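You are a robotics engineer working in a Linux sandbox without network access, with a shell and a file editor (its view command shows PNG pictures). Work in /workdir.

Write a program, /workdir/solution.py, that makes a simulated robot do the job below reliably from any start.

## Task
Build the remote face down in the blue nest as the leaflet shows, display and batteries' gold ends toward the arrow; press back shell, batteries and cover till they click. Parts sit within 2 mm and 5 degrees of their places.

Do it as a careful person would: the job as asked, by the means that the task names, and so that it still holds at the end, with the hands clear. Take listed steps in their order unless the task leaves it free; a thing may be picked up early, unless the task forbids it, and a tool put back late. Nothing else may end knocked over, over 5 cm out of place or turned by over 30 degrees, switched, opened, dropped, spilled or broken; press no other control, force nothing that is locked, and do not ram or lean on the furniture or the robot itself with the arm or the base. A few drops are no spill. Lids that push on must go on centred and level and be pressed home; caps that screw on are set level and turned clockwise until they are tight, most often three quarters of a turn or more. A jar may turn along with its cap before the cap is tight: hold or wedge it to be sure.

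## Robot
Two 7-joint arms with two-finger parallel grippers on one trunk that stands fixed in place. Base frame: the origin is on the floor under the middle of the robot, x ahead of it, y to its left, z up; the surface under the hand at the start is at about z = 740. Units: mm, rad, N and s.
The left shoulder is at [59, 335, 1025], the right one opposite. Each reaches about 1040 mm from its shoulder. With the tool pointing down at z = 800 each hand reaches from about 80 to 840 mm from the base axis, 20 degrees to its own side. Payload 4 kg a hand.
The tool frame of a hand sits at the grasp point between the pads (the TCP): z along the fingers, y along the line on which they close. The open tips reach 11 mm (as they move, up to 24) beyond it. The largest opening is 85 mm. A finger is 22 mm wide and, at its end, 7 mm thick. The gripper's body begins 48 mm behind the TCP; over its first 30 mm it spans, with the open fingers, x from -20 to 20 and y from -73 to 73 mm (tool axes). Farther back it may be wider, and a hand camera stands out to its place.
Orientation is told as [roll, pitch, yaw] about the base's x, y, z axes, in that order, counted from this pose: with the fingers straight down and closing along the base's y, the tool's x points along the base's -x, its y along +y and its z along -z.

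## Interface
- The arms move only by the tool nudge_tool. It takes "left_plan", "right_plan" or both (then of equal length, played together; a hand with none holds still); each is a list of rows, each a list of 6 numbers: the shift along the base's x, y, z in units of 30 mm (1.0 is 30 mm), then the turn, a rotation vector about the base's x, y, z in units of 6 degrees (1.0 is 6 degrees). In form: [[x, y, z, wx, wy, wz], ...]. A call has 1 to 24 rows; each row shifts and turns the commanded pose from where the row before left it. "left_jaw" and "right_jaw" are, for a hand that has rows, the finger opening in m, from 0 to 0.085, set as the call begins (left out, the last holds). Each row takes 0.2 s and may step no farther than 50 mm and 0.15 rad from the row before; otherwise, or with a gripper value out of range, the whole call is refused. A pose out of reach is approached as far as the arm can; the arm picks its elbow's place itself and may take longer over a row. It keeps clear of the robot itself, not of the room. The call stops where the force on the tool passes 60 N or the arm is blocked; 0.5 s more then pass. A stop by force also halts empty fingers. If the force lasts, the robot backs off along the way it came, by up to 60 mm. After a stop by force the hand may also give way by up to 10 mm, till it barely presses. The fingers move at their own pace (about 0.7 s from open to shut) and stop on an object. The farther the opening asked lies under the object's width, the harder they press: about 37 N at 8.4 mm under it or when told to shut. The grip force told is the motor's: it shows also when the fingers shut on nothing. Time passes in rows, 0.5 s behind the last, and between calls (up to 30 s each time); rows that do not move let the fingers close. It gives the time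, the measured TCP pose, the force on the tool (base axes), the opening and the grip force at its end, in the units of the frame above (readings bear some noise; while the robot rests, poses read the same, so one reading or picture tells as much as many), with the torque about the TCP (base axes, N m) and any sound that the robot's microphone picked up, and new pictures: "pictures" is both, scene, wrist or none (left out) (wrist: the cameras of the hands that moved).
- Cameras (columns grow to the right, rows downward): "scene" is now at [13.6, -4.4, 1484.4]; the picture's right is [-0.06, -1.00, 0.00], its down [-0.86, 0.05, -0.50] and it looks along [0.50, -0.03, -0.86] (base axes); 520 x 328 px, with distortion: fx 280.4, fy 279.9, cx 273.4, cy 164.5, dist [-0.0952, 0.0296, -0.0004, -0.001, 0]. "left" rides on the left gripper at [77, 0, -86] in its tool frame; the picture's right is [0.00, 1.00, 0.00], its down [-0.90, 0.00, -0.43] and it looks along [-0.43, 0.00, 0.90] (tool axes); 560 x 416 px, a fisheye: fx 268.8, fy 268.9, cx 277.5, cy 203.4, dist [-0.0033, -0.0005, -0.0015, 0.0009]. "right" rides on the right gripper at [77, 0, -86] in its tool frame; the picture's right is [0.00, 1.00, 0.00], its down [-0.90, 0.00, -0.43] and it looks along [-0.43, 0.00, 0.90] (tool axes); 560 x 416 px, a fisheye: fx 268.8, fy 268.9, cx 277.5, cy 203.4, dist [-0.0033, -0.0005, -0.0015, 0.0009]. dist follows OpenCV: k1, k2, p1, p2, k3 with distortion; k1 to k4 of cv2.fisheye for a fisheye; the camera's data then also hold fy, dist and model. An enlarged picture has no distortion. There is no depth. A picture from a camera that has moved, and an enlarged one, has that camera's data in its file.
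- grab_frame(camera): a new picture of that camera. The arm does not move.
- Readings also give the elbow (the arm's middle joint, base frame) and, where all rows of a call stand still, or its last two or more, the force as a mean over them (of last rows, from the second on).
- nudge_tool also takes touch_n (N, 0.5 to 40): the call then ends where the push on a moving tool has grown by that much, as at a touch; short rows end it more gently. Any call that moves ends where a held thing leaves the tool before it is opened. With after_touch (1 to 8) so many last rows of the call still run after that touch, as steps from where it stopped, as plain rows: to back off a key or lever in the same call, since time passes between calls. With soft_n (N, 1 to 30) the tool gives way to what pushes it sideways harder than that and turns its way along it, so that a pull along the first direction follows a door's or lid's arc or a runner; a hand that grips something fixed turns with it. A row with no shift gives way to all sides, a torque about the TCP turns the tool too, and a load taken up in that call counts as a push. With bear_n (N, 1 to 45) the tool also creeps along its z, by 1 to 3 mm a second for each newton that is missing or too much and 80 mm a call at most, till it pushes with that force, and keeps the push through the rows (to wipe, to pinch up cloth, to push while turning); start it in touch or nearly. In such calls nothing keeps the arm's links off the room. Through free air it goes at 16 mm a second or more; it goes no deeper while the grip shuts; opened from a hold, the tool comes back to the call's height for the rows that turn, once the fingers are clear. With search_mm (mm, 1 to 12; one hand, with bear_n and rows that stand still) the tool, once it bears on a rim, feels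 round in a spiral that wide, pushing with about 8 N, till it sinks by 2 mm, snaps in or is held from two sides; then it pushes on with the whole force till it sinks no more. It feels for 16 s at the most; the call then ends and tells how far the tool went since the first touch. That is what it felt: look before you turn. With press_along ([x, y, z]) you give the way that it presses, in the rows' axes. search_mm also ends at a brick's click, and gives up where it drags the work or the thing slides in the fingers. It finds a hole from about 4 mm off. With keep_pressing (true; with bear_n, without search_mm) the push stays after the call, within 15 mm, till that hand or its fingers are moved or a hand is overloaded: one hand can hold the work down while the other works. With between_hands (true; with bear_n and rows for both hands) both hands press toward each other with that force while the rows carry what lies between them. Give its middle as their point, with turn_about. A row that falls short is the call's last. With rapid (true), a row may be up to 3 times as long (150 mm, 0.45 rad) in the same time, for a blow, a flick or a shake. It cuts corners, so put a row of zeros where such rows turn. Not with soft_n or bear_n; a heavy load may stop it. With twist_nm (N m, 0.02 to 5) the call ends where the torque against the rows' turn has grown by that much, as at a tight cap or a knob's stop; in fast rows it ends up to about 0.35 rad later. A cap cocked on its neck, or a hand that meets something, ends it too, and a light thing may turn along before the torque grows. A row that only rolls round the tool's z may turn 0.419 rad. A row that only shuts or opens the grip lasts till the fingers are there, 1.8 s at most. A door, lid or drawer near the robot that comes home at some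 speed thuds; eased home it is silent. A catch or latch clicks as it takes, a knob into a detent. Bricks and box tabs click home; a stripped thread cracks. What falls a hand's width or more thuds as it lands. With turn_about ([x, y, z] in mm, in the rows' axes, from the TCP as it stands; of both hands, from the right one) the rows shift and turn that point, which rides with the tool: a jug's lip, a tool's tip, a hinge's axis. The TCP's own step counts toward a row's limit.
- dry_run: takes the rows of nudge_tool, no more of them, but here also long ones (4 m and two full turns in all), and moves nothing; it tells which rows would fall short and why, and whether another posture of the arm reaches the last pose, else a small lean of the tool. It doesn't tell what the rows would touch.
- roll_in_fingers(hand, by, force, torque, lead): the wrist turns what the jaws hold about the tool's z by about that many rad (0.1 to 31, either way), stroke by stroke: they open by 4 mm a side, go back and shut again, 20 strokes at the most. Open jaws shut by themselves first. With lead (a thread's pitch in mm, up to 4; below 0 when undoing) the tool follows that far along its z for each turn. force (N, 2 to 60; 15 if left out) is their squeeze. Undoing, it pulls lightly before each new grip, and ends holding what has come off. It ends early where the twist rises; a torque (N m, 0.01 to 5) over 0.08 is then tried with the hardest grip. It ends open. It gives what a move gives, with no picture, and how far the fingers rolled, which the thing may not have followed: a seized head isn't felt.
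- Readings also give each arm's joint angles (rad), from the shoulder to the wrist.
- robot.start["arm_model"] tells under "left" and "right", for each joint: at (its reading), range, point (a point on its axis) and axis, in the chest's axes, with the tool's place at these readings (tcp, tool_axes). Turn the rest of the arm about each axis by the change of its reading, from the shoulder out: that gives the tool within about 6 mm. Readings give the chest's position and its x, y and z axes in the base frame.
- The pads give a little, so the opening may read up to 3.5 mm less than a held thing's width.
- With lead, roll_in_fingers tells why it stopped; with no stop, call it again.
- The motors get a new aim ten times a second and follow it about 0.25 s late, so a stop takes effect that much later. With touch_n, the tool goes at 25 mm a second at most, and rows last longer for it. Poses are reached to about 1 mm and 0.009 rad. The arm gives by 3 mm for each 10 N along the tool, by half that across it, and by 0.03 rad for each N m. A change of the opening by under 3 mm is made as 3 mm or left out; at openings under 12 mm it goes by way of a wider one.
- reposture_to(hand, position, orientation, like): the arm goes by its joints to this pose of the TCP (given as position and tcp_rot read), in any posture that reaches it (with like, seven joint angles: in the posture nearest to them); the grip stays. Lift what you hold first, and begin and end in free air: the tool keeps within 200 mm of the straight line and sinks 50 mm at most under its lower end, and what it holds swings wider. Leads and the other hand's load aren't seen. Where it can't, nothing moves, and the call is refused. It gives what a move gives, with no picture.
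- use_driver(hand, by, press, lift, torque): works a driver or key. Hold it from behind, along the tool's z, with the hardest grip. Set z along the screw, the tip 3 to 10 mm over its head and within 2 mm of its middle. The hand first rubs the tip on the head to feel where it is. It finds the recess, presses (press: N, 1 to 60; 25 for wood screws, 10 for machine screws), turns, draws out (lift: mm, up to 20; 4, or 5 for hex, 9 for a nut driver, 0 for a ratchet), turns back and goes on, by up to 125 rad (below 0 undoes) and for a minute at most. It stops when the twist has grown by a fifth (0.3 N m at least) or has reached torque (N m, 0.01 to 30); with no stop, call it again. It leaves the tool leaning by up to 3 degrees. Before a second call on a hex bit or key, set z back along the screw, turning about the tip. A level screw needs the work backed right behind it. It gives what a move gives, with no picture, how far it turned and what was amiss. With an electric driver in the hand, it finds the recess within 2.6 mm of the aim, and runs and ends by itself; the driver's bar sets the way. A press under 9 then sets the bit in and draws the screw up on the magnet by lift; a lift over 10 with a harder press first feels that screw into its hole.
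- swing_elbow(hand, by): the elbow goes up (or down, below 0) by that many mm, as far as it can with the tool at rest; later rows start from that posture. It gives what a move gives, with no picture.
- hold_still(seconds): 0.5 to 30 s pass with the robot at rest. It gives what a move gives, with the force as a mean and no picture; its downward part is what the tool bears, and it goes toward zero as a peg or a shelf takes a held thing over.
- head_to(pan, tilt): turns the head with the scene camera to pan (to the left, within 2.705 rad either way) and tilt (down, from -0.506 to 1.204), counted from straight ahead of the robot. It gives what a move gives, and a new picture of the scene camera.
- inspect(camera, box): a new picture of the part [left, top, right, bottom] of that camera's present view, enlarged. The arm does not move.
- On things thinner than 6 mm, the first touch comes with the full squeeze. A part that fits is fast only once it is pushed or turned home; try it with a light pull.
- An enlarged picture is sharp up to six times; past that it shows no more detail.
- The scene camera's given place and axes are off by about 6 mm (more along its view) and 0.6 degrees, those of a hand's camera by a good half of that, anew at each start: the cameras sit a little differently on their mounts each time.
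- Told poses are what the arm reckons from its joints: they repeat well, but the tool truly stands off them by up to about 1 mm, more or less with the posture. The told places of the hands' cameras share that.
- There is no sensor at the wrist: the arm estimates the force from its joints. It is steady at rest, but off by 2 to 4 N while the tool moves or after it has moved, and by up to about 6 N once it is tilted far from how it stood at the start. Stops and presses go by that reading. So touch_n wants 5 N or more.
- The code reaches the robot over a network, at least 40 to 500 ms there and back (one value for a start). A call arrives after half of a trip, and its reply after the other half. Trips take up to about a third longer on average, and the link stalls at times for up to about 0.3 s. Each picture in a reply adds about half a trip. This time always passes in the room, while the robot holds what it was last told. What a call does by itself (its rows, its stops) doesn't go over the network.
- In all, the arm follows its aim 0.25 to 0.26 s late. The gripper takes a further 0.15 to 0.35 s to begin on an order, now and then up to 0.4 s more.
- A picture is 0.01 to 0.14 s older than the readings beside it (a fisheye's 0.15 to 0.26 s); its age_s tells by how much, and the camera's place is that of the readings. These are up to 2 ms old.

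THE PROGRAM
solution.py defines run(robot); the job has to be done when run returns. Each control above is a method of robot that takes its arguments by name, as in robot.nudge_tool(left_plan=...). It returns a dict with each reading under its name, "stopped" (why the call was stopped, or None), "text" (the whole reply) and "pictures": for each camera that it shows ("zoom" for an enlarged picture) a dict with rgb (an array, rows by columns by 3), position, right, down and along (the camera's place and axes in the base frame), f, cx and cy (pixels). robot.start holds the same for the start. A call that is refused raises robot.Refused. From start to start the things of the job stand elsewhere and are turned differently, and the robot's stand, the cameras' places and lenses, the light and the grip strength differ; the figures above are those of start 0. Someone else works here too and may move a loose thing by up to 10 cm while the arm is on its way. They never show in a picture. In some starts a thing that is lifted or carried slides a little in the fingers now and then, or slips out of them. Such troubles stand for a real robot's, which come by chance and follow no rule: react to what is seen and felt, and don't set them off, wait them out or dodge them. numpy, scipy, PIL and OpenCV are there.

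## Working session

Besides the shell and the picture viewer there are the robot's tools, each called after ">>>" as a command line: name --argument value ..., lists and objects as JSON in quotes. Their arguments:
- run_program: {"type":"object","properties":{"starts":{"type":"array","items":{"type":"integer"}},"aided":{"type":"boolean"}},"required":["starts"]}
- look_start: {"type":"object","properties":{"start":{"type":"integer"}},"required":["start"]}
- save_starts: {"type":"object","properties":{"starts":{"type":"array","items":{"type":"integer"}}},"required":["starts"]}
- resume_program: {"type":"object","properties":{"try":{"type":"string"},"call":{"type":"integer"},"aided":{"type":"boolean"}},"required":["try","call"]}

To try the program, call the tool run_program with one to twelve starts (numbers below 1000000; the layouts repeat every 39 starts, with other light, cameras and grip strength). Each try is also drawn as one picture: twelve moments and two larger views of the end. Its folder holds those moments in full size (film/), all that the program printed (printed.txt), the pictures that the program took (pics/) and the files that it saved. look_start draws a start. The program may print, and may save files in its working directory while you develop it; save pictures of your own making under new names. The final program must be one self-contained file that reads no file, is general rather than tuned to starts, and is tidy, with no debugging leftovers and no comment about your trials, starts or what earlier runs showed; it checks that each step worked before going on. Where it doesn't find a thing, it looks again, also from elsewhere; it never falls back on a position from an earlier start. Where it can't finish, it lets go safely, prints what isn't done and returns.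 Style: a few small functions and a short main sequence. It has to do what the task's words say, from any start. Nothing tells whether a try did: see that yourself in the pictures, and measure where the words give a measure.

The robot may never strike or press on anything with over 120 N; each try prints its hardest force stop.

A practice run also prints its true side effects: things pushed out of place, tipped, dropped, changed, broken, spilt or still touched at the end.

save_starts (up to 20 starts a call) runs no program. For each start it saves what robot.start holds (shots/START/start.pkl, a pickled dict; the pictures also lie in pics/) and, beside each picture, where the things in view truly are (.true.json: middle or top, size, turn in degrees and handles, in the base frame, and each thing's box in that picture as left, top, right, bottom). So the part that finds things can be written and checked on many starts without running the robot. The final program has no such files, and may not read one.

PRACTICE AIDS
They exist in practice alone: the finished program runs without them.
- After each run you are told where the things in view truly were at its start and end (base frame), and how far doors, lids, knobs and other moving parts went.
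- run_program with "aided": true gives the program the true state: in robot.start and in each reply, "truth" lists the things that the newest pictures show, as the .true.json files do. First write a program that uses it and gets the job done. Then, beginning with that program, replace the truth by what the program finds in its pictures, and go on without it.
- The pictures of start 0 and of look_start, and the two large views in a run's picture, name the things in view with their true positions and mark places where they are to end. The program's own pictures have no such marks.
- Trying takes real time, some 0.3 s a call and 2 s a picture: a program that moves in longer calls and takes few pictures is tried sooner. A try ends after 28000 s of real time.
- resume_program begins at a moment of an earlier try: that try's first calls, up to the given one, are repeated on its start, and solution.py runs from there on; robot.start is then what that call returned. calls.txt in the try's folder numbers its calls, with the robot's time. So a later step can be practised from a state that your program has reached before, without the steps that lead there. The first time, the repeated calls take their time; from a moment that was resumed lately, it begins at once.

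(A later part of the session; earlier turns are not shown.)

>>> run_program --starts '[253,254,255,256,257,258,259]'

```text
start 253: the program ran to its end; ended at 587 s after 328 calls; force stops 0; side effects: none; picture: runs/079_start253/film.png
truly, at the start (base frame, mm): front shell middle [705.0, 91.0, 756.0], turned -15.0 degrees; rubber keypad middle [520.0, 357.0, 743.0], turned -5.0 degrees; display middle [725.0, 225.0, 754.0], turned -90.0 degrees; circuit board middle [742.0, 316.0, 756.0], turned -134.0 degrees; infrared window middle [698.0, -265.0, 749.0], turned -85.0 degrees; back shell middle [487.0, 36.0, 749.0], turned 0.0 degrees; small battery middle [627.0, -206.0, 757.0], turned -90.0 degrees; small battery middle [627.0, -281.0, 757.0], turned -90.0 degrees; battery cover middle [725.0, -109.0, 747.0], turned -118.0 degrees
truly, at the end (base frame, mm): front shell middle [675.0, 10.0, 756.0], turned -90.0 degrees; rubber keypad middle [663.0, 10.0, 754.0], turned -90.0 degrees; display middle [721.0, 10.0, 755.0], turned -90.0 degrees; circuit board middle [674.0, 10.0, 763.0], turned -90.0 degrees; infrared window middle [748.0, 10.0, 759.0], turned -90.0 degrees; back shell middle [675.0, 10.0, 765.0], turned -90.0 degrees; small battery middle [629.0, -1.0, 766.0], turned -90.0 degrees; small battery middle [629.0, 23.0, 766.0], turned -90.0 degrees; battery cover middle [630.0, 10.0, 770.0], turned -90.0 degrees
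The remote is built.

start 254: the program ran to its end; ended at 811 s after 372 calls; force stops 0; side effects: none; picture: runs/079_start254/film.png
truly, at the start (base frame, mm): front shell middle [727.0, 156.0, 753.0], turned 104.0 degrees; rubber keypad middle [597.0, 203.0, 743.0], turned -169.0 degrees; display middle [775.0, 275.0, 754.0], turned -90.0 degrees; circuit board middle [682.0, 377.0, 757.0], turned 48.0 degrees; infrared window middle [683.0, -101.0, 749.0], turned -70.0 degrees; back shell middle [605.0, -15.0, 751.0], turned 72.0 degrees; small battery middle [677.0, -156.0, 757.0], turned -90.0 degrees; small battery middle [677.0, -231.0, 757.0], turned -90.0 degrees; battery cover middle [600.0, -239.0, 745.0], turned -53.0 degrees
truly, at the end (base frame, mm): front shell middle [725.0, 60.0, 756.0], turned -90.0 degrees; rubber keypad middle [712.0, 60.0, 754.0], turned -90.0 degrees; display middle [770.0, 60.0, 755.0], turned -90.0 degrees; circuit board middle [724.0, 60.0, 763.0], turned -90.0 degrees; back shell middle [725.0, 60.0, 765.0], turned -90.0 degrees; small battery middle [679.0, 48.0, 766.0], turned -90.0 degrees; small battery middle [679.0, 72.0, 766.0], turned -90.0 degrees; battery cover middle [680.0, 60.0, 770.0], turned -90.0 degrees
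The remote is built.

start 255: the program ran to its end; ended at 727 s after 350 calls; force stops 0; side effects: none; picture: runs/079_start255/film.png
truly, at the start (base frame, mm): front shell middle [625.0, 195.0, 756.0], turned -90.0 degrees; rubber keypad middle [729.0, 349.0, 746.0], turned 105.0 degrees; display middle [679.0, 274.0, 754.0], turned -84.0 degrees; circuit board middle [590.0, 125.0, 754.0], turned 97.0 degrees; infrared window middle [620.0, -236.0, 749.0], turned -81.0 degrees; back shell middle [409.0, 4.0, 749.0], turned 75.0 degrees; small battery middle [577.0, -156.0, 757.0], turned -90.0 degrees; small battery middle [577.0, -231.0, 757.0], turned -90.0 degrees; battery cover middle [482.0, -271.0, 743.0], turned -168.0 degrees
truly, at the end (base frame, mm): front shell middle [625.0, 61.0, 756.0], turned -90.0 degrees; rubber keypad middle [612.0, 61.0, 754.0], turned -90.0 degrees; display middle [670.0, 61.0, 755.0], turned -90.0 degrees; circuit board middle [624.0, 61.0, 763.0], turned -90.0 degrees; infrared window middle [698.0, 60.0, 759.0], turned -89.0 degrees; back shell middle [625.0, 61.0, 765.0], turned -90.0 degrees; small battery middle [579.0, 49.0, 766.0], turned -90.0 degrees; small battery middle [579.0, 73.0, 766.0], turned -90.0 degrees; battery cover middle [580.0, 61.0, 770.0], turned -90.0 degrees
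The remote is built.

start 256: the program ran to its end; ended at 917 s after 438 calls; force stops 0; side effects: none; picture: runs/079_start256/film.png
truly, at the start (base frame, mm): front shell middle [554.0, 162.0, 750.0], turned 109.0 degrees; rubber keypad middle [719.0, 251.0, 755.0], turned -175.0 degrees; display middle [706.0, 326.0, 753.0], turned -100.0 degrees; circuit board middle [552.0, 389.0, 752.0], turned 90.0 degrees; infrared window middle [672.0, -99.0, 749.0], turned -64.0 degrees; back shell middle [621.0, 13.0, 754.0], turned 101.0 degrees; small battery middle [627.0, -106.0, 757.0], turned -90.0 degrees; small battery middle [627.0, -181.0, 757.0], turned -90.0 degrees; battery cover middle [894.0, -144.0, 743.0], turned -172.0 degrees
truly, at the end (base frame, mm): front shell middle [675.0, 110.0, 756.0], turned -90.0 degrees; rubber keypad middle [662.0, 110.0, 754.0], turned -90.0 degrees; display middle [721.0, 110.0, 755.0], turned -90.0 degrees; circuit board middle [674.0, 110.0, 763.0], turned -90.0 degrees; back shell middle [675.0, 110.0, 765.0], turned -90.0 degrees; small battery middle [629.0, 99.0, 766.0], turned -90.0 degrees; small battery middle [629.0, 122.0, 766.0], turned -89.0 degrees; battery cover middle [630.0, 110.0, 770.0], turned 90.0 degrees
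The remote is built.

start 257: the program ran to its end; ended at 1246 s after 491 calls; force stops 1, the hardest at 60 N; side effects: none; picture: runs/079_start257/film.png
truly, at the start (base frame, mm): front shell middle [477.0, -38.0, 744.0], turned -5.0 degrees; rubber keypad middle [724.0, 358.0, 743.0], turned -8.0 degrees; display middle [675.0, 175.0, 754.0], turned -90.0 degrees; circuit board middle [690.0, 219.0, 758.0], turned -14.0 degrees; back shell middle [407.0, -408.0, 749.0], turned 72.0 degrees; small battery middle [577.0, -256.0, 757.0], turned -90.0 degrees; small battery middle [577.0, -331.0, 757.0], turned -90.0 degrees; battery cover middle [610.0, -12.0, 755.0], turned -154.0 degrees
truly, at the end (base frame, mm): front shell middle [625.0, -40.0, 756.0], turned -90.0 degrees; display middle [670.0, -39.0, 755.0], turned -90.0 degrees; circuit board middle [624.0, -40.0, 763.0], turned -90.0 degrees; back shell middle [625.0, -40.0, 765.0], turned -90.0 degrees; small battery middle [579.0, -51.0, 766.0], turned -89.0 degrees; small battery middle [579.0, -27.0, 766.0], turned -90.0 degrees; battery cover middle [580.0, -39.0, 770.0], turned 90.0 degrees
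The remote is built.

start 258: the program ran to its end; ended at 890 s after 453 calls; force stops 0; side effects: none; picture: runs/079_start258/film.png
truly, at the start (base frame, mm): front shell middle [619.0, 479.0, 747.0], turned 86.0 degrees; rubber keypad middle [525.0, 353.0, 743.0], turned 151.0 degrees; display middle [725.0, 325.0, 755.0], turned -90.0 degrees; circuit board middle [688.0, 303.0, 759.0], turned -163.0 degrees; infrared window middle [694.0, -178.0, 749.0], turned -78.0 degrees; back shell middle [575.0, 9.0, 751.0], turned -98.0 degrees; small battery middle [627.0, -106.0, 757.0], turned -90.0 degrees; small battery middle [627.0, -181.0, 757.0], turned -90.0 degrees; battery cover middle [672.0, 115.0, 755.0], turned -24.0 degrees
truly, at the end (base frame, mm): front shell middle [675.0, 110.0, 756.0], turned -90.0 degrees; rubber keypad middle [662.0, 110.0, 754.0], turned -90.0 degrees; display middle [721.0, 110.0, 755.0], turned -90.0 degrees; circuit board middle [674.0, 110.0, 763.0], turned -90.0 degrees; infrared window middle [747.0, 110.0, 759.0], turned -90.0 degrees; back shell middle [675.0, 110.0, 765.0], turned -90.0 degrees; small battery middle [629.0, 98.0, 766.0], turned -91.0 degrees; small battery middle [629.0, 122.0, 766.0], turned -91.0 degrees; battery cover middle [630.0, 110.0, 770.0], turned -90.0 degrees
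The remote is built.

start 259: the program ran to its end; ended at 891 s after 384 calls; force stops 0; side effects: none; picture: runs/079_start259/film.png
truly, at the start (base frame, mm): front shell middle [593.0, 290.0, 753.0], turned 121.0 degrees; rubber keypad middle [497.0, 50.0, 743.0], turned -108.0 degrees; display middle [725.0, 225.0, 754.0], turned -90.0 degrees; circuit board middle [772.0, 314.0, 750.0], turned 152.0 degrees; infrared window middle [710.0, -272.0, 746.0], turned -94.0 degrees; back shell middle [485.0, -222.0, 749.0], turned 11.0 degrees; small battery middle [627.0, -206.0, 757.0], turned -90.0 degrees; small battery middle [627.0, -281.0, 757.0], turned -90.0 degrees; battery cover middle [492.0, -64.0, 743.0], turned -52.0 degrees
truly, at the end (base frame, mm): front shell middle [675.0, 10.0, 756.0], turned -90.0 degrees; rubber keypad middle [662.0, 10.0, 754.0], turned -90.0 degrees; display middle [720.0, 10.0, 755.0], turned -90.0 degrees; circuit board middle [674.0, 10.0, 763.0], turned -90.0 degrees; infrared window middle [747.0, 10.0, 759.0], turned 90.0 degrees; back shell middle [675.0, 10.0, 765.0], turned -90.0 degrees; small battery middle [629.0, -2.0, 766.0], turned -91.0 degrees; small battery middle [629.0, 22.0, 766.0], turned -90.0 degrees; battery cover middle [630.0, 10.0, 770.0], turned -90.0 degrees
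The remote is built.
```

```bash
cd /workdir; cat dev/sum.sh; for s in 254 256 257; do echo == $s; grep -n "infrared window\|keypad" runs/079_start$s/dbg.txt | grep "=>" | tail -4; done; grep -n -i "setback\|stop" runs/079_start*/dbg.txt runs/079_start*/printed.txt | cut -c1-200 | head -30
```

```text
#!/bin/sh
# sum.sh RUNPREFIX : setbacks and unusual steps per start
for d in /workdir/runs/$1_start*; do
  echo "== ${d##*/}: $(grep -E '^(The remote|Not in|Traceback)' $d/dbg.txt | cut -c1-50) | $(tail -n1 $d/dbg.txt | cut -d' ' -f1-6) | minq $(grep -oE 'fit (pick|measure_grip) [A-Z_]+ \[[0-9]+\] q[0-9.]+' $d/dbg.txt | awk '{print $5, $2, $3}' | sort | head -1)"
  grep -E "^ *(Setback|Giving|set_aside|coax|stand_up|untangle|survey|press|pick)" $d/dbg.txt | sed -E "s/^ +//; s/\('(l|r)[a-z]+'.*, \(?(np.float64\()?(-?[0-9.]+)\)*$/\1\3/; s/stopped in row [0-9]+ \((left|right) hand\): /!/; s/; the commanded.*//; s/the (left|right) arm did not get through: /\1 /; s/^pick ([a-z]+).* ([lr][-0-9.]+)$/\1:\2/; s/^(press|set_aside|coax|stand_up|untangle) ([a-z]+).*/\1(\2)/; s/Setback: (.*)/<\1>/; s/ +$//" | tail -n +2 | tr '\n' ' ' | cut -c1-${2:-700}; echo
done
== 254
85:      => keypad KEYPAD [-127.6  143.1  -11.6  -79.1    0.    -0.2] 
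104:      => keypad KEYPAD [-13.7   0.1  -1.   -0.1  -0.1  -0.2] off [-0.5 -0.2 -0.1  0.1 -0.1 -0.2]
107:      => infrared window WINDOW [ -41.  -160.7   -8.    19.8    0.     0. ] 
129:      => infrared window WINDOW [71.6 -0.3  1.8 -0.1  0.   0.2] off [-0.4 -0.2 -0.2  0.1  0.   0.2]
== 256
107:      => keypad KEYPAD [ 43.4 141.4  -0.1 -84.6  -0.4   0.4] 
126:      => keypad KEYPAD [-13.   -0.1  -0.7   0.2  -0.   -1.6] off [-0.2 -0.3  0.2  0.1 -0.  -1.6]
129:      => infrared window WINDOW [  -2.7 -209.2   -8.    25.7    0.     0. ] 
151:      => infrared window WINDOW [72.3  0.8  1.7 -0.2 -0.6  0. ] off [-0.3  0.1 -0.3 -0.3 -0.6  0. ]
== 257
215:      => keypad KEYPAD [-14.3   0.3   1.6   1.1  -0.7  -1.5] off [-1.2  0.7  2.5  1.1 -0.7 -1.5]
229:      => keypad KEYPAD [-12.8  -0.1  -0.9  -0.2   0.6  -1. ] off [-0.1  0.2  0.  -0.1  0.6 -1. ]
232:      => infrared window WINDOW [ -19.3 -250.7   -8.    24.2    0.     0. ] 
254:      => infrared window WINDOW [72.9 -0.8  2.6 -0.6 -0.6  0. ] off [ 0.3 -0.3  0.6 -0.7 -0.6  0. ]
runs/079_start253/dbg.txt:36:      mv l t150 [-0.3 -0.1 20.7 -0.2  0.   0.3] miss [-0.1 -0.2  3.2] F [-0.9, 0.1, 1.0] w 50.3 18.1 stopped in row 6 (left hand): the force on the tool changed by as much
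runs/079_start253/dbg.txt:56:      mv l t185 [ 34.6  -0.2  29.1  -0.6 -11.7   0.3] miss [ 0.6 -0.1  7.9] F [1.1, 0.0, 1.2] w 38.1 17.7 stopped in row 5 (left hand): the force on the tool changed by as
runs/079_start253/dbg.txt:78:      mv l t222 [-13.2  -0.1  26.8  -0.2  -0.5  -0.3] miss [ 0.1 -0.5  8.2] F [0.7, 1.4, 2.4] w 41.1 8.3 stopped in row 5 (left hand): the force on the tool changed by as 
runs/079_start253/dbg.txt:177:      mv l t394 [  2.4  -0.3  47.6  -0.6 -11.9   0. ] miss [ 1.1 -0.1 37.6] F [-1.9, 0.1, 1.7] w 0.0 25.7 stopped in row 18 (left hand): the force on the tool changed by 
runs/079_start253/dbg.txt:207:      mv r t448 [-45.8  12.4  42.8 178.5   0.1  -0.4] miss [ 0.7  1.2 32.5] F [-0.1, -1.3, 4.4] w 0.0 25.7 stopped in row 20 (right hand): the force on the tool changed b
runs/079_start253/dbg.txt:241:      mv r t506 [-44.5 -12.   42.8  -2.2   0.    0.1] miss [ 1.3  0.8 31.5] F [-1.7, -1.5, 4.4] w 0.0 26.0 stopped in row 20 (right hand): the force on the tool changed b
runs/079_start253/dbg.txt:286:      mv r t575 [-45.   -0.4  45.7 179.3   0.1   0. ] miss [ 0.3  0.2 36.8] F [0.0, -2.0, 2.8] w 0.0 25.6 stopped in row 18 (right hand): the force on the tool changed by
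runs/079_start254/dbg.txt:30:      mv l t181 [-318.1  -60.3   10.8    0.3   12.1   -0.1] miss [0.5 0.2 4. ] F [1.2, 1.0, 1.7] w 50.4 17.1 stopped in row 13 (left hand): the force on the tool changed b
runs/079_start254/dbg.txt:66:      mv l t259 [ 33.8   0.5  28.3 179.9  13.4  -0.6] miss [0.8 0.7 8.1] F [0.4, -0.4, 2.2] w 38.0 19.3 stopped in row 6 (left hand): the force on the tool changed by as m
runs/079_start254/dbg.txt:75:      mv l t277 [ 46.5  -1.5  30.6 179.6  12.    0.1] miss [ 0.5 -0.2  7.2] F [-0.7, -0.5, 2.9] w 0.0 17.6 stopped in row 7 (left hand): the force on the tool changed by a
runs/079_start254/dbg.txt:97:      mv l t335 [-22.8   0.3  26.4   0.7  -0.8  -0.4] miss [0.3 0.2 8.4] F [-0.7, -1.0, 2.4] w 41.6 8.3 stopped in row 6 (left hand): the force on the tool changed by as m
runs/079_start254/dbg.txt:201:      mv l t544 [  1.8  -0.2  46.8   0.2 -12.5  -0.2] miss [ 1.3 -0.4 37.2] F [-1.3, 0.7, 5.1] w 0.0 19.0 stopped in row 19 (left hand): the force on the tool changed by 
runs/079_start254/dbg.txt:232:      mv r t622 [-44.4  13.5  42.6 179.6  11.9   0. ] miss [ 0.5  1.1 30.9] F [-1.4, -1.1, 3.7] w 0.0 18.7 stopped in row 22 (right hand): the force on the tool changed b
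runs/079_start254/dbg.txt:267:      mv r t693 [-43.8 -11.4  42.8 179.6  12.   -0.3] miss [ 0.7  0.6 31.1] F [-0.1, -2.3, 5.2] w 0.0 18.8 stopped in row 22 (right hand): the force on the tool changed b
runs/079_start254/dbg.txt:305:      mv r t772 [ -43.9    0.5   39.4 -179.7   12.5   -0.2] miss [-0.1  0.3  3.2] F [0.0, -1.3, 2.2] w 50.4 19.1 stopped in row 6 (right hand): the force on the tool chan
runs/079_start254/dbg.txt:312:      mv r t794 [ -42.9    0.3   45.4 -179.6   12.2    0. ] miss [ 0.7  0.3 34.6] F [-0.8, -2.5, 3.3] w 0.0 19.0 stopped in row 20 (right hand): the force on the tool cha
runs/079_start255/dbg.txt:67:      mv l t236 [32.3 -0.3 26.8  0.   0.2 -0.3] miss [ 0.8 -0.1  7. ] F [-1.2, -0.3, 0.5] w 38.0 17.3 stopped in row 6 (left hand): the force on the tool changed by as muc
runs/079_start255/dbg.txt:89:      mv l t286 [-12.7  -0.5  26.3   0.3  -0.1  -0.1] miss [ 0.6 -0.4  8.1] F [-0.4, 0.4, 1.5] w 41.6 6.9 stopped in row 6 (left hand): the force on the tool changed by as
runs/079_start255/dbg.txt:194:      mv l t480 [ 0.3 -0.3 45.1 -0.2  0.1 -0.2] miss [ 0.8  0.2 36.5] F [-1.6, -0.4, 4.3] w 0.0 16.2 stopped in row 17 (left hand): the force on the tool changed by as mu
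runs/079_start255/dbg.txt:224:      mv r t548 [-45.2  12.9  43.   -1.6  -0.1   0.2] miss [ 1.   1.1 31.8] F [-1.2, 0.3, 1.6] w 0.0 20.9 stopped in row 21 (right hand): the force on the tool changed by
runs/079_start255/dbg.txt:259:      mv r t615 [-45.7 -11.8  42.8   0.1   0.2  -0.1] miss [ 0.8  1.3 31.7] F [-1.6, -0.4, 3.4] w 0.0 16.1 stopped in row 20 (right hand): the force on the tool changed b
runs/079_start255/dbg.txt:304:      mv r t713 [-44.6   0.6  45.7 179.7   0.1   0.1] miss [ 0.7  0.7 36.4] F [-1.7, -1.7, 3.2] w 0.0 16.2 stopped in row 18 (right hand): the force on the tool changed b
runs/079_start256/dbg.txt:27:      mv l t175 [-234.9 -102.4   15.4  179.9   -0.2   14.1] miss [-0.   0.3 16.8] F [1.3, 0.6, 1.9] w 49.5 18.1 stopped in row 7 (left hand): the force on the tool changed
runs/079_start256/dbg.txt:37:      mv l t203 [-0.3 -0.3 47.3 -0.1 -0.2  0.2] miss [-0.  -0.2  0.2] F [0.2, 0.4, 1.0] w 44.1 0.1 stopped in row 12 (left hand): the held thing left the tool; the command
runs/079_start256/dbg.txt:38:Setback: the left arm did not get through: stopped in row 12 (left hand): the held thing left the tool; the commanded pose is now the measured one
runs/079_start256/dbg.txt:51:      mv l t238 [-178.8 -115.1   14.2  177.6   22.    -6.7] miss [ 0.1 -0.2  8.6] F [1.2, -0.4, 1.0] w 50.7 17.9 stopped in row 11 (left hand): the force on the tool chang
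runs/079_start256/dbg.txt:81:      mv l t309 [-235.3 -110.7   10.5 -179.8    0.     0. ] miss [-0.1 -0.3  3. ] F [0.6, 1.0, 1.1] w 38.1 17.8 stopped in row 13 (left hand): the force on the tool change
runs/079_start256/dbg.txt:97:      mv l t341 [32.5 -0.8 26.7 -0.3 -0.1 -0.1] miss [ 0.5 -0.5  6.3] F [1.4, -0.4, 1.4] w 38.1 17.2 stopped in row 6 (left hand): the force on the tool changed by as much
runs/079_start256/dbg.txt:119:      mv l t387 [-13.7  -1.2  26.5  -0.3  -0.9  -0.2] miss [ 0.4 -0.6  7.9] F [0.3, 0.4, 1.0] w 41.1 7.9 stopped in row 6 (left hand): the force on the tool changed by as
runs/079_start256/dbg.txt:220:      mv l t573 [ 0.7 -0.6 45.  -0.1 -0.4  0.2] miss [ 1.3 -0.4 36.2] F [-0.4, 0.0, 2.4] w 0.0 22.0 stopped in row 18 (left hand): the force on the tool changed by as muc
```

View /workdir/runs/079_start257/film.png

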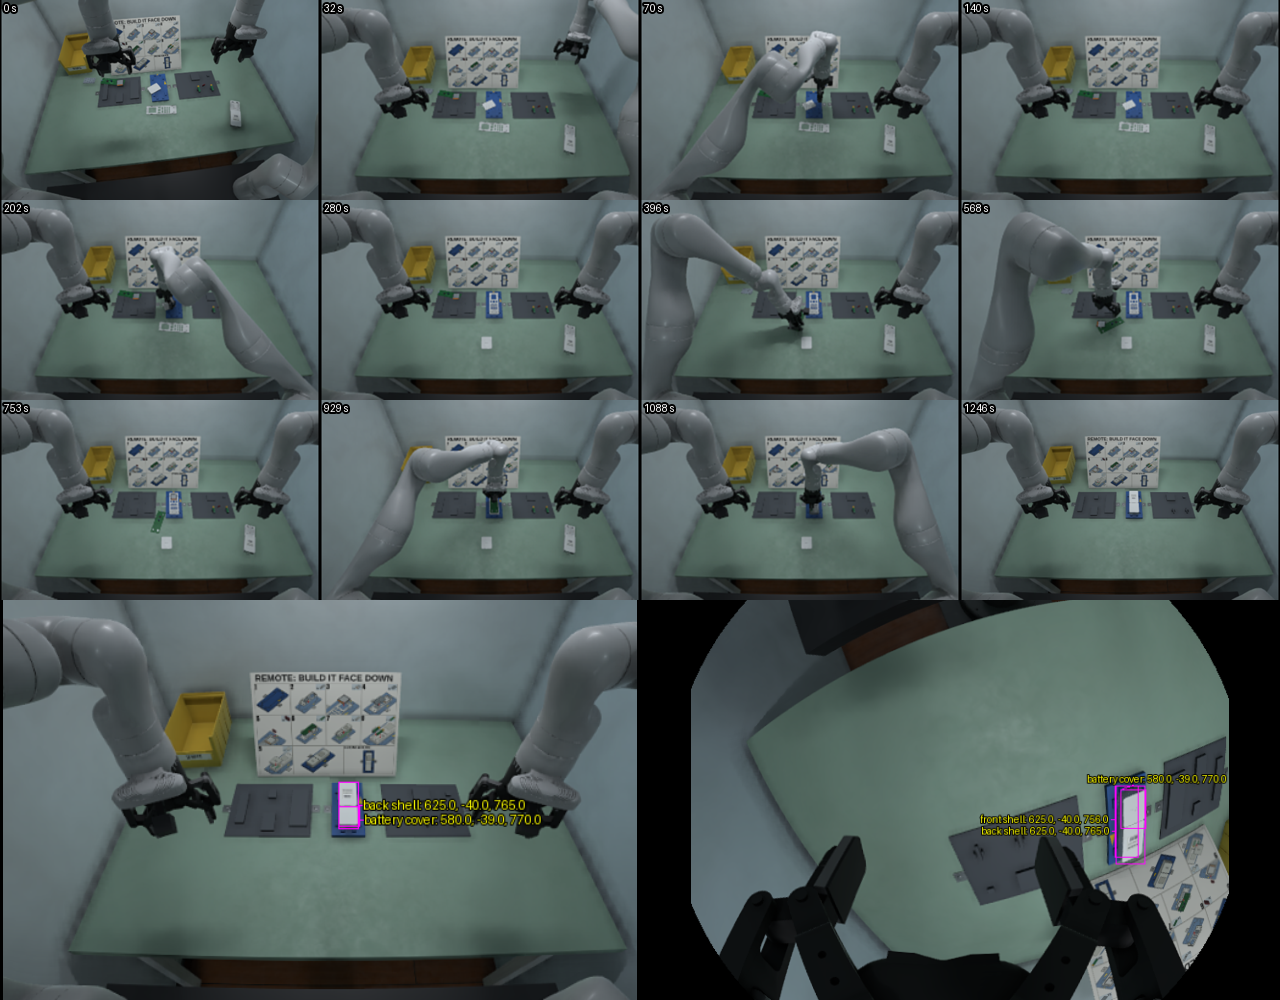

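```bash
cd /workdir; dev/sum.sh 079 900; grep -n "passed 60\|over 60\|60 N" runs/079_start257/dbg.txt runs/079_start257/calls.txt | cut -c1-260
```

```text
== 079_start253: The remote is built. | cpu 36 MB 429 pictures 107 | minq q0.72 measure_grip COVER
front:l-0.0 display:l0.6 keypad:l-0.4 infrared:r0.2 circuit:l0.2 back:l0.1 press(back) first:r0.2 press(first) second:r0.3 press(second) battery:r0.3 press(battery) 

== 079_start254: The remote is built. | cpu 47 MB 431 pictures 112 | minq q0.62 measure_grip BATTERY
set_aside(front) front:l0.9 front:l0.5 display:l0.6 keypad:l0.0 infrared:l1.9 circuit:l0.1 back:l0.2 press(back) first:r0.7 press(first) second:r0.3 press(second) battery:r0.3 press(battery) 

== 079_start255: The remote is built. | cpu 41 MB 429 pictures 110 | minq q0.74 measure_grip BATTERY
set_aside(circuit) circuit:l0.0 front:l-0.2 display:l0.1 keypad:l-0.1 infrared:r0.2 circuit:l0.0 back:l0.1 press(back) first:r0.2 press(first) second:r0.3 press(second) battery:r-0.3 press(battery) 

== 079_start256: The remote is built. | cpu 71 MB 428 pictures 126 | minq q0.64 pick COVER
set_aside(front) front:l9.1 front:l-0.0 <left !the held thing left the tool> set_aside(front) front:l14.4 front:l0.0 set_aside(display) display:l0.1 display:l0.5 keypad:l-0.3 infrared:l1.9 circuit:l-0.2 back:l0.1 press(back) first:r0.6 press(first) second:r0.4 press(second) <left None> set_aside(battery) battery:r7.0 <right !the held thing left the tool> battery:r0.6 press(battery) 

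== 079_start257: The remote is built. | cpu 55 MB 495 pictures 143 | minq q0.41 measure_grip COVER
set_aside(battery) battery:r0.0 front:r-0.0 untangle(circuit) set_aside(circuit) circuit:l-0.1 set_aside(circuit) circuit:l-0.1 set_aside(circuit) circuit:l0.0 display:r0.5 keypad:l3.6 infrared:r0.2 circuit:l0.1 back:r-0.3 press(back) first:r0.1 press(first) second:r0.2 press(second) battery:r0.0 press(battery) 

== 079_start258: The remote is built. | cpu 58 MB 431 pictures 144 | minq q0.12 pick BOARD
set_aside(battery) battery:l-0.1 set_aside(front) front:l2.5 front:l-0.1 untangle(circuit) set_aside(circuit) circuit:l-0.2 display:l0.0 keypad:l-0.4 infrared:l4.1 <left None> infrared:l4.2 circuit:l0.0 <the circuit board has moved> circuit:l0.0 back:l0.1 press(back) first:r0.6 press(first) second:r0.4 press(second) battery:l5.8 <left !the held thing left the tool> battery:l0.0 press(battery) 

== 079_start259: The remote is built. | cpu 43 MB 430 pictures 120 | minq q0.60 measure_grip BATTERY
front:l-0.2 display:l0.6 keypad:l-0.0 stand_up(infrared) set_aside(infrared) infrared:r0.8 <the grip on the infrared window missed> stand_up(infrared) set_aside(infrared) infrared:r-0.1 stand_up(infrared) infrared:r15.3 infrared:r0.3 circuit:l0.5 back:r-0.1 press(back) first:r0.2 press(first) second:r0.3 press(second) battery:r-0.1 press(battery) 
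```

```bash
cd /workdir; sed -n 60,150p runs/079_start257/dbg.txt | cut -c1-220
```

```text
      mv r t266 [ 1.1 -0.3 21.2 -0.1  0.2  0. ] miss  F [0.5, -1.4, -0.6] w 55.5 0.0   
locate front shell 
      fit check FRONT [34, 35] q1.00 [ 0.2  0.2 -0.4  0.1  0.2 -0.3] d [-0.1 -0.5 -0.4 -0.   0.3 -0.3]
      fit drift NEST [34, 35] q0.93 [-0.1  0.5  0.2  0.3  0.1 -0. ] d [-0.1  0.5  0.2  0.3  0.1 -0. ]
      => front shell FRONT [ 0.3 -0.3 -0.6 -0.2  0.1 -0.3] off [ 0.3 -0.3 -0.6 -0.2  0.1 -0.3]
locate display 
      fit check DISPLAY [36, 37] q0.87 [ 49.9 214.9   0.2  -0.4  -0.4  -0.3] d [ 0.5  0.3 -0.   0.  -1.  -0.9]
      => display DISPLAY [ 49.9 214.9   0.2  -0.4  -0.4  -0.3] 
locate circuit board 
      fit check BOARD [38, 39] q0.72 [ 64.8 258.4   0.1  75.4   0.5   0.4] d [ 0.6 -0.1 -0.2  0.1  0.6 -0.2]
      fit check BOARD [38, 39] q0.72 [ 64.8 258.4   0.1  75.4   0.5   0.4] d [-0. -0.  0.  0.  0. -0.]
      fit check BOARD [38, 39] q0.50 [  74.1  292.9   -1.8 -104.6   -0.3    2.7] d [ 0.3 -0.   0.   0.   0.1 -0. ]
      => circuit board BOARD [ 64.8 258.4   0.1  75.4   0.5   0.4] 
untangle circuit board 
  set_aside circuit board 
    pick circuit board ('left', array([  4.6,   0. ,  29. , -60. ,   0. ,   0. ]), 8, np.float64(-0.1))
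      fit pick BOARD [40] q0.64 [ 64.9 258.2   0.1  75.4   0.5   0.3] d [-0.1 -0.2  0.   0.1  0.  -0. ]
      mv l t302 [ 66.6 262.8  27.8  15.4   0.6  -0.5] miss [ 0.3 -0.  -0.5] F [1.0, -0.2, 0.4] w 13.7 0.0   
      mv l t304 [ 66.5 262.7  28.1  15.4   0.5   0.1] miss  F [1.2, 0.0, 0.5] w 7.6 42.0   
      mv l t320 [-195.5  283.8   16.4  -60.1    0.1    0.2] miss [ 0.1 -0.1  3.4] F [-0.8, -0.9, 1.7] w 7.6 41.7 stopped in row 13 (left hand): the force on the tool changed by as much as was asked; the   
      mv l t322 [-195.4  283.7   16.4  -60.1    0.1    0.2] miss  F [-0.6, -1.0, 1.4] w 13.3 0.0   
work_loose circuit board 
  locate circuit board 
      fit check BOARD [41, 42] q0.66 [-200.3  284.7  -11.4   -1.4    0.3   -2. ] d [-0.2  0.6  0.6 -1.4  0.3 -2. ]
      fit check BOARD [41, 42] q0.66 [-200.3  284.7  -11.4   -1.4    0.3   -2.1] d [-0.   0.  -0.1  0.  -0.  -0.4]
      fit check BOARD [41, 42] q0.45 [-161.   283.6  -11.8   -1.9    1.7   -2.3] d [ 1.2 -0.1 -0.6 -0.2  0.9 -0.7]
      fit check BOARD [41, 42] q0.44 [-192.6  284.8   -2.5  178.7    0.2  -15.4] d [ 0.3 -0.2  0.7  0.3  0.6 -1.1]
      => circuit board BOARD [-200.3  284.7  -11.4   -1.4    0.3   -2. ] 
      fit check DISPLAY [43, 44] q0.90 [-246.4  289.6  -11.7  -77.3    0.7    0.1] d [-0.5 -0.2 -0.1 -0.1  3.4  0.8]
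      caught [-46.2   3.8  -0.4 -75.9   2.5   0.9] host [-200.3  284.7  -11.4   -1.4    0.3   -2. ]
  brace circuit board 
    set_aside circuit board 
      pick circuit board ('left', array([ 4.6, -0. , 29. , 40. ,  0. ,  0. ]), 8, np.float64(-0.1))
      fit pick BOARD [45] q0.75 [-200.5  285.   -11.3   -1.4    0.3   -1.9] d [-0.2  0.3  0.  -0.  -0.   0. ]
      mv l t352 [-195.5  286.1   16.7   38.7    1.2   -1.2] miss [ 0.4  0.2 -0.2] F [-0.8, -0.2, 0.5] w 14.1 0.0   
      mv l t354 [-195.4  286.    16.7   38.7    1.2   -1.2] miss  F [-0.7, -0.3, 0.4] w 8.0 42.1   
      mv l t362 [-95.6  77.3  16.8  32.1  -0.3   0.1] miss [0.4 0.  2.7] F [-1.6, -0.8, 5.2] w 8.0 41.5   
      mv l t364 [-95.7  77.2  16.8  32.2  -0.4   0.2] miss  F [-0.3, -2.0, -0.2] w 13.7 0.1   
work_loose circuit board 
  locate circuit board 
      fit check BOARD [46, 47] q0.64 [-101.    77.9  -12.    -8.7    0.1    0.4] d [-0.   0.3 -1.  -0.9  0.1  0.4]
      fit check BOARD [46, 47] q0.63 [-101.    78.   -12.    -8.7    0.     0.3] d [-0.   0.  -0.   0.  -0.1 -0. ]
      fit check BOARD [46, 47] q0.48 [-80.1  73.8  -6.9  -9.1  -1.3  -6.1] d [ 2.1  0.  -0.1 -0.1 -0.4 -0. ]
      => circuit board BOARD [-101.    77.9  -12.    -8.7    0.     0. ] 
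      fit check DISPLAY [48, 49] q0.91 [-145.8   88.1  -11.8  -84.3    1.1   -0.2] d [ 0.5  0.2  0.7  0.3 -1.4 -1.1]
      caught [-45.8   3.3   0.2 -75.5   1.1  -0.2] host [-101.    77.9  -12.    -8.7    0.     0. ]
  push_out circuit board 
      mv l t386 [-151.    64.3   15.5   81.2   22.2   -0.1] miss [ 0.4 -0.6  4.9] F [2.0, -1.7, 2.2] w 27.4 0.2 stopped in row 6 (left hand): the force on the tool changed by as much as was asked; the c  
      mv l t390 [-149.8   63.5   13.6   80.9   22.1   -0.1] miss [ 1.2 -0.8 12.5] F [-1.9, -0.2, 25.7] w 35.0 11.2   
      mv l t394 [-150.2   70.8   14.7   79.5   24.    -0.6] miss [ -3.5 -21.2  13.6] F [-1.3, -31.0, 20.5] w 25.1 1.9   
      mv l t398 [-151.2   72.2   14.7   79.    24.5   -0.7] miss [ -5.5 -26.6  15.1] F [-2.7, -37.7, 23.1] w 25.1 2.3   
      mv l t420 [-152.9   78.3   14.6   78.4   24.5   -0.8] miss [ -8.1 -26.3  13.7] F [-7.1, -36.5, 23.0] w 25.8 5.6   
      mv l t443 [-152.4   84.9   15.1   79.2   24.5   -0.3] miss [ -8.6 -25.9  13.4] F [-6.6, -36.9, 21.8] w 25.1 2.7   
      mv l t466 [-153.4   92.5   15.1   79.5   24.5    0.1] miss [-10.7 -25.6  12.5] F [-8.8, -36.9, 21.0] w 27.0 6.1   
      mv l t489 [-154.9  100.8   15.1   79.7   24.5    0.5] miss [-13.4 -25.1  11.9] F [-12.2, -35.0, 21.8] w 27.4 7.5   
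      mv l t512 [-155.7  110.9   14.9   79.3   24.4    0.7] miss [-15.6 -24.2  10.9] F [-15.1, -32.7, 23.4] w 27.4 7.4   
      mv l t537 [-141.   144.7   15.1   80.2   22.8    0.2] miss [-3.5 -7.5 10.3] F [-4.5, -10.9, 23.6] w 25.1 5.6   
      mv l t560 [-137.7  148.5   14.6   81.2   21.7    0.4] miss [ 0.7  2.3 11.2] F [-1.1, 2.8, 25.3] w 24.7 3.8   
      mv l t561 [-137.2  148.    14.5   81.2   21.7    0.4] miss [ 1.2  1.8 11.1] F [-0.5, 1.9, 25.0] w 24.7 4.0   
      mv l t563 [-138.1  146.8   22.8   81.3   21.8    0.4] miss [ 0.3  0.6 -5.6] F [0.9, -2.6, 1.0] w 27.0 1.3 stopped in row 6 (left hand): the held thing left the tool; the commanded pose is now the   
work_loose circuit board 
  locate circuit board 
      fit check BOARD [50, 51] q0.11 [-103.6   79.8   -7.7   -8.8  -10.7   -1.3] d [ -2.9   1.4   4.3  -0.1 -10.7  -1.3]
      fit check BOARD [50, 51] q0.88 [-133.   117.8  -11.2  -58.6    0.2    0.6] d [-0.  -0.  -0.1  0.  -0.  -0.1]
      fit check BOARD [50, 51] q0.47 [-124.6  104.1  -11.1  121.3   -0.6   -1.1] d [ 0.7  0.  -0.1  0.   0.2 -0.2]
      fit check BOARD [50, 51] q0.43 [-113.9   86.6  -11.3  121.4   -0.4   -1. ] d [-0.3 -0.1 -0.5 -0.   0.2  2.1]
      => circuit board BOARD [-133.   117.8  -11.2  -58.6    0.2    0.6] 
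      fit check DISPLAY [52, 53] q0.13 [-154.1  159.1  -10.6 -133.1   -8.2   -7.2] d [ -0.3  -0.3   0.1   1.  -10.   -7. ]
      fit check DISPLAY [52, 53] q0.91 [-130.5  171.   -11.7  -92.5    1.4    0.5] d [ 0.   0.  -0.  -0.   0.1  0.1]
      fit check DISPLAY [52, 53] q0.91 [-130.5  171.   -11.7  -92.6    1.3    0.5] d [-3.3  3.4 -7.3 -0.1  7.3  2.3]
      fit check DISPLAY [52, 53] q0.51 [-127.3  165.7    4.4  -97.8  -12.4    8.6] d [-1.1 -1.5 -1.7  0.2  1.1 -0.5]
      fit check DISPLAY [52, 53] q0.50 [-128.9  206.7  -14.4   87.3   10.4   -0.2] d [-0.5 -0.2 -2.  -0.6  5.6 -1. ]
      caught [-44.1  29.8  -1.  -34.    0.8   0.1] host [-133.   117.8  -11.2  -58.6    0.2    0.6]
  brace circuit board 
    set_aside circuit board 
      pick circuit board ('left', array([ 4.6, -0. , 29. , 40. ,  0. ,  0. ]), 8, np.float64(0.0))
      fit pick BOARD [54] q0.84 [-133.1  117.9  -11.2  -58.6    0.2    0.6] d [-0.1 -0.1  0.  -0.   0.   0. ]
      mv l t591 [-131.2  113.6   16.4  -18.5   -0.3    0.7] miss [-0.2 -0.2 -0.7] F [1.4, -0.1, 0.0] w 14.4 0.1   
      mv l t594 [-131.3  113.7   17.   -18.5   -0.3    0.7] miss  F [1.4, -0.5, 0.9] w 8.0 42.0   
      mv l t602 [-100.5   77.1   17.3   31.4    0.1    0.1] miss [ 0.6 -0.5  3.1] F [0.2, 0.5, 1.4] w 8.0 42.2 stopped in row 13 (left hand): the force on the tool changed by as much as was asked; the   
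      mv l t604 [-100.5   77.1   17.3   31.4    0.1    0.1] miss  F [0.2, 0.5, 0.8] w 13.7 0.0   
work_loose circuit board 
  locate circuit board 
      fit check BOARD [55, 56] q0.75 [-105.1   78.7  -12.1   -8.9   -0.1    0.7] d [ 0.3  0.3 -1.1 -0.4 -0.1  0.7]
      fit check BOARD [55, 56] q0.75 [-105.1   78.7  -12.1   -8.9   -0.1    0.7] d [ 0.  0. -0. -0.  0. -0.]
      fit check BOARD [55, 56] q0.46 [-85.   74.2  -5.7  -9.7  -3.   -6.7] d [ 0.  -0.3  0.9  0.1  0.8 -1.1]
      fit check BOARD [55, 56] q0.43 [-92.9  73.1   3.8  -9.7  -2.2 -12.1] d [-0.1 -0.7  1.3  0.3  1.1 -0.3]
      => circuit board BOARD [-105.1   78.6  -12.    -8.9    0.     0. ] 
      fit check DISPLAY [57, 58] q0.87 [-144.   115.   -11.6  -42.5    0.8   -1.1] d [-0.   0.2  1.4  0.3 -0.  -1.2]
      caught [-44.   30.    0.4 -33.6   0.8  -1.1] host [-105.1   78.6  -12.    -8.9    0.     0. ]
  push_out circuit board 
```

```bash
cd /workdir; sed -n 150,232p runs/079_start257/dbg.txt | cut -c1-240 | grep -v "fit check"; grep -n "None" runs/079_start25[68]/dbg.txt | cut -c1-200; grep -n -B4 "did not get through: None" runs/079_start25[68]/dbg.txt | cut -c1-250
```

```text
  push_out circuit board 
      mv l t626 [-142.1   86.7   16.3   81.1   22.    -0. ] miss [-0.  -0.2  5.2] F [0.8, -1.6, 1.8] w 9.9 0.0 stopped in row 6 (left hand): the force on the tool changed by as much as was asked; the c  
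      mv l t629 [-142.    86.4   15.5   81.    22.    -0.1] miss [ 0.1 -0.3 13.6] F [-5.3, 2.8, 28.1] w 11.0 3.1   
      mv l t634 [-139.9   94.5   15.2   79.8   24.    -0.8] miss [ -2.1 -19.9  13.3] F [-2.2, -28.9, 21.1] w 11.0 2.3   
      mv l t638 [-140.4   96.6   15.4   79.5   24.6   -0.8] miss [ -4.  -26.3  14.5] F [-3.3, -37.4, 22.1] w 11.8 2.5   
      mv l t660 [-141.7  105.7   15.3   79.5   24.6   -0.5] miss [ -6.6 -25.7  13.4] F [-5.2, -37.1, 21.5] w 12.2 3.8   
      mv l t676 [-138.1  116.4   14.3   80.9   21.8    0.2] miss [-0.2  3.1 12.4] F [-6.4, 5.4, 24.0] w 11.0 3.5   
      mv l t678 [-138.1  116.4   14.3   80.9   21.8    0.2] miss [-0.2  3.1 12.4] F [-6.4, 5.3, 24.1] w 11.0 4.0   
      mv l t680 [-137.6  114.4   26.5   80.8   21.9    0. ] miss [ 0.3  1.1 -0.4] F [1.4, -1.4, -0.4] w 9.9 0.1   
work_loose circuit board 
  locate circuit board 
      => circuit board BOARD [-111.8   82.   -12.   -14.6   -0.1    0.5] 
locate display 
      => display DISPLAY [-136.1  153.3  -12.   -51.6    0.     0. ] 
pick display ('right', array([-14. ,   0. ,  23.2, 180. ,   0. ,   0. ]), 38, np.float64(0.5))
      fit pick DISPLAY [65] q0.96 [-136.6  153.7  -12.   -51.     0.     0. ] d [-0.6 -0.1  0.   0.5  0.   0. ]
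      mv r t722 [-144.8  164.4   10.9  129.1   -0.1   -0.1] miss [ 0.5 -0.1  0.4] F [0.3, -1.2, -1.0] w 44.5 0.0   
      mv r t725 [-144.8  164.5   11.1  129.1   -0.1   -0.1] miss  F [0.3, -1.5, 0.8] w 38.0 24.1   
insert  
      fit measure_grip DISPLAY [66] q0.87 [46.5 -0.6 26.8  0.1  0.4  0. ] d [ 0.3 -0.2  0.2  0.4  0.6  0.2]
      fit measure_grip DISPLAY [66] q0.87 [46.8 -0.6 27.3  0.1  0.   0.2] d [ 0.6 -0.2  0.7  0.4  0.2  0.3]
      fit drift NEST [66] q0.65 [-0.  -0.   0.1  0.1 -0.   0. ] d [-0.  -0.   0.1  0.1 -0.   0. ]
      fit measure_grip DISPLAY [67] q0.91 [46.1 -0.3 11.6  0.1 -0.1  0.1] d [ 0.3  0.2  0.1  0.  -0.1  0.1]
      fit measure_grip DISPLAY [67] q0.91 [46.2 -0.3 11.7  0.1 -0.2  0.2] d [ 0.4  0.2  0.3  0.  -0.2  0.1]
      fit drift NEST [67] q0.53 [ 0.   0.  -0.1  0.1  0.   0. ] d [ 0.   0.  -0.1  0.1  0.   0. ]
      mv r t736 [ 31.8   0.1  27.3 179.3   0.4   0. ] miss [0.4 0.3 7.1] F [1.5, -2.0, 1.1] w 38.0 22.9 stopped in row 6 (right hand): the force on the tool changed by as much as was asked; the   
      mv r t739 [ 30.7  -0.1  28.4 179.8   0.4   0. ] miss  F [1.6, -2.3, -0.7] w 43.3 0.1   
locate display 
      fit drift NEST [68, 69] q0.90 [ 0.   0.4 -0.1  0.2  0.   0.1] d [ 0.   0.4 -0.1  0.2  0.   0.1]
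      fit follow_shell RIM [68, 69] q0.97 [-0.   0.2 -0.2  0.1  0.1  0.1] d [-0.4  0.1 -0.   0.1  0.   0. ]
      fit drift NEST [68, 69] q0.90 [ 0.   0.4 -0.1  0.2  0.   0.1] d [ 0.   0.4 -0.1  0.2  0.   0.1]
      => display DISPLAY [45.  -0.2  0.7 -0.1  0.3  0.8] off [-0.5  0.1 -0.   0.   0.3  0.8]
locate keypad 
      => keypad KEYPAD [ 98.3 396.7 -11.8  81.4  -0.7   0.2] 
pick keypad ('left', array([-19.8,  -0. ,  24.4,   0. , -22. ,  -0. ]), 42.5, np.float64(3.6))
      fit pick KEYPAD [72] q0.95 [ 98.4 397.6 -11.7  81.4  -0.6   0.2] d [ 0.9  0.   0.  -0.   0.  -0. ]
      mv l t777 [ 95.4 377.6  11.9  81.2 -22.5   0.3] miss [-0.1 -0.1  0.1] F [1.6, 2.6, 2.6] w 48.3 0.0   
      mv l t780 [ 96.2 377.3  13.2  81.3 -22.5   0.1] miss  F [2.0, 1.4, 4.1] w 40.7 13.5   
insert  
      fit measure_grip KEYPAD [73] q0.95 [-13.6   0.3  24.5  -0.3   0.2  -0. ] d [-0.4  0.1  0.1 -0.   0.2 -0.1]
      fit measure_grip KEYPAD [73] q0.95 [-14.1   0.2  24.8  -0.3   0.4  -0.1] d [-0.9  0.1  0.4 -0.   0.4 -0.2]
      fit drift NEST [73] q0.65 [ 0.7 -0.2 -0.5 -0.2 -0.   0. ] d [ 0.7 -0.2 -0.5 -0.2 -0.   0. ]
      fit measure_grip KEYPAD [74] q0.95 [-12.1  -0.4   9.4  -0.6   0.4  -0.2] d [ 0.7  0.4 -0.1 -0.1  0.1 -0.2]
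      fit measure_grip KEYPAD [74] q0.95 [-12.8  -0.3   9.7  -0.4   0.5  -0.1] d [ 0.1  0.5  0.3  0.   0.3 -0.1]
      fit drift NEST [74] q0.57 [ 0.7  0.2 -0.3 -0.2 -0.1  0. ] d [ 0.7  0.2 -0.3 -0.2 -0.1  0. ]
      mv l t792 [-32.6  -0.8  28.8  -0.4 -22.4   0. ] miss [ 0.4 -0.4  8. ] F [1.1, 0.7, -0.5] w 40.7 12.9 stopped in row 5 (left hand): the force on the tool changed by as much as was asked; the c  
      mv l t796 [-33.8  -0.2  29.1  -0.1 -22.4   0.6] miss  F [1.7, 0.8, -2.0] w 47.9 0.0   
locate keypad 
      fit drift NEST [75, 76] q0.94 [-0.  -0.3 -0.  -0.3 -0.   0. ] d [-0.  -0.3 -0.  -0.3 -0.   0. ]
      fit follow_shell RIM [75, 76] q0.95 [-0.1 -0.6  0.2 -0.3 -0.   0. ] d [ 0.  -0.2  0.3  0.1 -0.   0. ]
      fit follow_shell RIM [75, 76] q0.85 [-0.2 -0.6 -0.  -0.3 -0.4  2.6] d [-0.   0.1 -2.3 -0.1 -1.8  2.6]
      fit follow_shell RIM [75, 76] q0.85 [-0.2 -0.5 -0.  -0.4 -0.5  2.6] d [-0.2  0.1 -2.3 -0.1  1.1  2.6]
      fit drift NEST [75, 76] q0.94 [-0.  -0.3 -0.  -0.3 -0.   0. ] d [-0.  -0.3 -0.  -0.3 -0.   0. ]
      => keypad KEYPAD [-14.3   0.3   1.6   1.1  -0.7  -1.5] off [-1.2  0.7  2.5  1.1 -0.7 -1.5]
slide keypad 
      mv l t816 [-14.    0.4  28.3   1.1  -0.1  -0.3] miss [0.3 0.1 4.5] F [1.7, -0.4, 0.7] w 0.0 32.3 stopped in row 7 (left hand): the force on the tool changed by as much as was asked; the c  
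      mv l t819 [-13.1  -0.2  28.3   0.1   0.   -0.1] miss [-1.   0.5  2.5] F [-0.7, 1.4, 5.2] w 0.0 32.3   
locate keypad 
      fit drift NEST [77, 78] q0.78 [ 0.3 -0.2 -0.5 -0.3  0.   0. ] d [ 0.3 -0.2 -0.5 -0.3  0.   0. ]
      fit follow_shell RIM [77, 78] q0.95 [ 0.6 -0.5 -0.3 -0.4 -0.   0.1] d [ 0.4  0.   0.1 -0.1 -0.   0. ]
      fit follow_shell RIM [77, 78] q0.93 [ 0.4 -0.6 -0.1 -0.4 -0.2  1.9] d [-0.1 -0.1 -1.7  0.  -1.7  1.9]
      fit follow_shell RIM [77, 78] q0.93 [ 0.4 -0.6 -0.1 -0.4 -0.3  1.9] d [-0.2 -0.1 -1.7  0.   1.3  1.9]
      fit drift NEST [77, 78] q0.78 [ 0.3 -0.2 -0.5 -0.3  0.   0. ] d [ 0.3 -0.2 -0.5 -0.3  0.   0. ]
      => keypad KEYPAD [-12.8  -0.1  -0.9  -0.2   0.6  -1. ] off [-0.1  0.2  0.  -0.1  0.6 -1. ]
locate infrared window 
      => infrared window WINDOW [ -19.3 -250.7   -8.    24.2    0.     0. ] 
runs/079_start256/dbg.txt:2:      unfold left [ 400.  270. 1020.   10.    0.   -0.] [-0.291, 0.157, -0.527, 1.799, 0.079, 1.208, 2.709] None
runs/079_start256/dbg.txt:3:      unfold right [ 399. -270. 1019.  -10.    0.   -0.] [-0.339, 0.164, -0.593, 1.801, 0.099, 1.208, 2.688] None
runs/079_start256/dbg.txt:300:Setback: the left arm did not get through: None
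runs/079_start256/dbg.txt:303:      unfold left [ 400.  270. 1020.   10.    0.   -0.] [-0.363, 0.166, -0.618, 1.798, 0.101, 1.21, 2.684] None
runs/079_start258/dbg.txt:2:      unfold left [ 400.  270. 1021.   10.    0.    0.] [-0.323, 0.166, -0.578, 1.794, 0.099, 1.215, 2.69] None
runs/079_start258/dbg.txt:3:      unfold right [ 400. -270. 1020.  -10.    0.    0.] [-0.33, 0.159, -0.571, 1.803, 0.086, 1.204, 2.71] None
runs/079_start258/dbg.txt:142:Setback: the left arm did not get through: None
runs/079_start258/dbg.txt:145:      unfold left [ 400.  270. 1020.   10.   -0.    0.] [-0.307, 0.157, -0.555, 1.805, 0.091, 1.203, 2.693] None
runs/079_start256/dbg.txt-296-      fit check COVER [104, 105] q1.00 [ 219.9 -254.5  -12.4   97.8    0.9    0.3] d [-0.6 -1.4 -4.4  0.4  0.5 -5.6]
runs/079_start256/dbg.txt-297-      => battery cover COVER [ 219.8 -254.5  -12.    97.8    0.     0. ] 
runs/079_start256/dbg.txt-298-slide battery cover 
runs/079_start256/dbg.txt-299-      mv l t736 [ -40.1 -228.1   42.9   98.     0.3   -0.3] miss [-259.9   27.    -0.5] F [0.0, -0.5, 1.0] w 0.0 26.6   
runs/079_start256/dbg.txt:300:Setback: the left arm did not get through: None
--
runs/079_start258/dbg.txt-138-      fit check WINDOW [62, 63] q0.99 [  19.3 -287.8   -6.9 -168.1    0.2    1.1] d [-0.3  0.1  1.1 -0.4  0.2  1.1]
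runs/079_start258/dbg.txt-139-      => infrared window WINDOW [  19.3 -288.    -8.  -168.1    0.     0. ] 
runs/079_start258/dbg.txt-140-pick infrared window ('left', array([ 4.6,  0. , 30.8, -0. , 32. ,  0. ]), 18, np.float64(4.1))
runs/079_start258/dbg.txt-141-      mv l t412 [-131.6 -191.1   71.5 -168.1   32.1   -0.2] miss [-146.3   98.2    8.7] F [-0.5, -0.6, 2.3] w 40.0 0.0   
runs/079_start258/dbg.txt:142:Setback: the left arm did not get through: None
```

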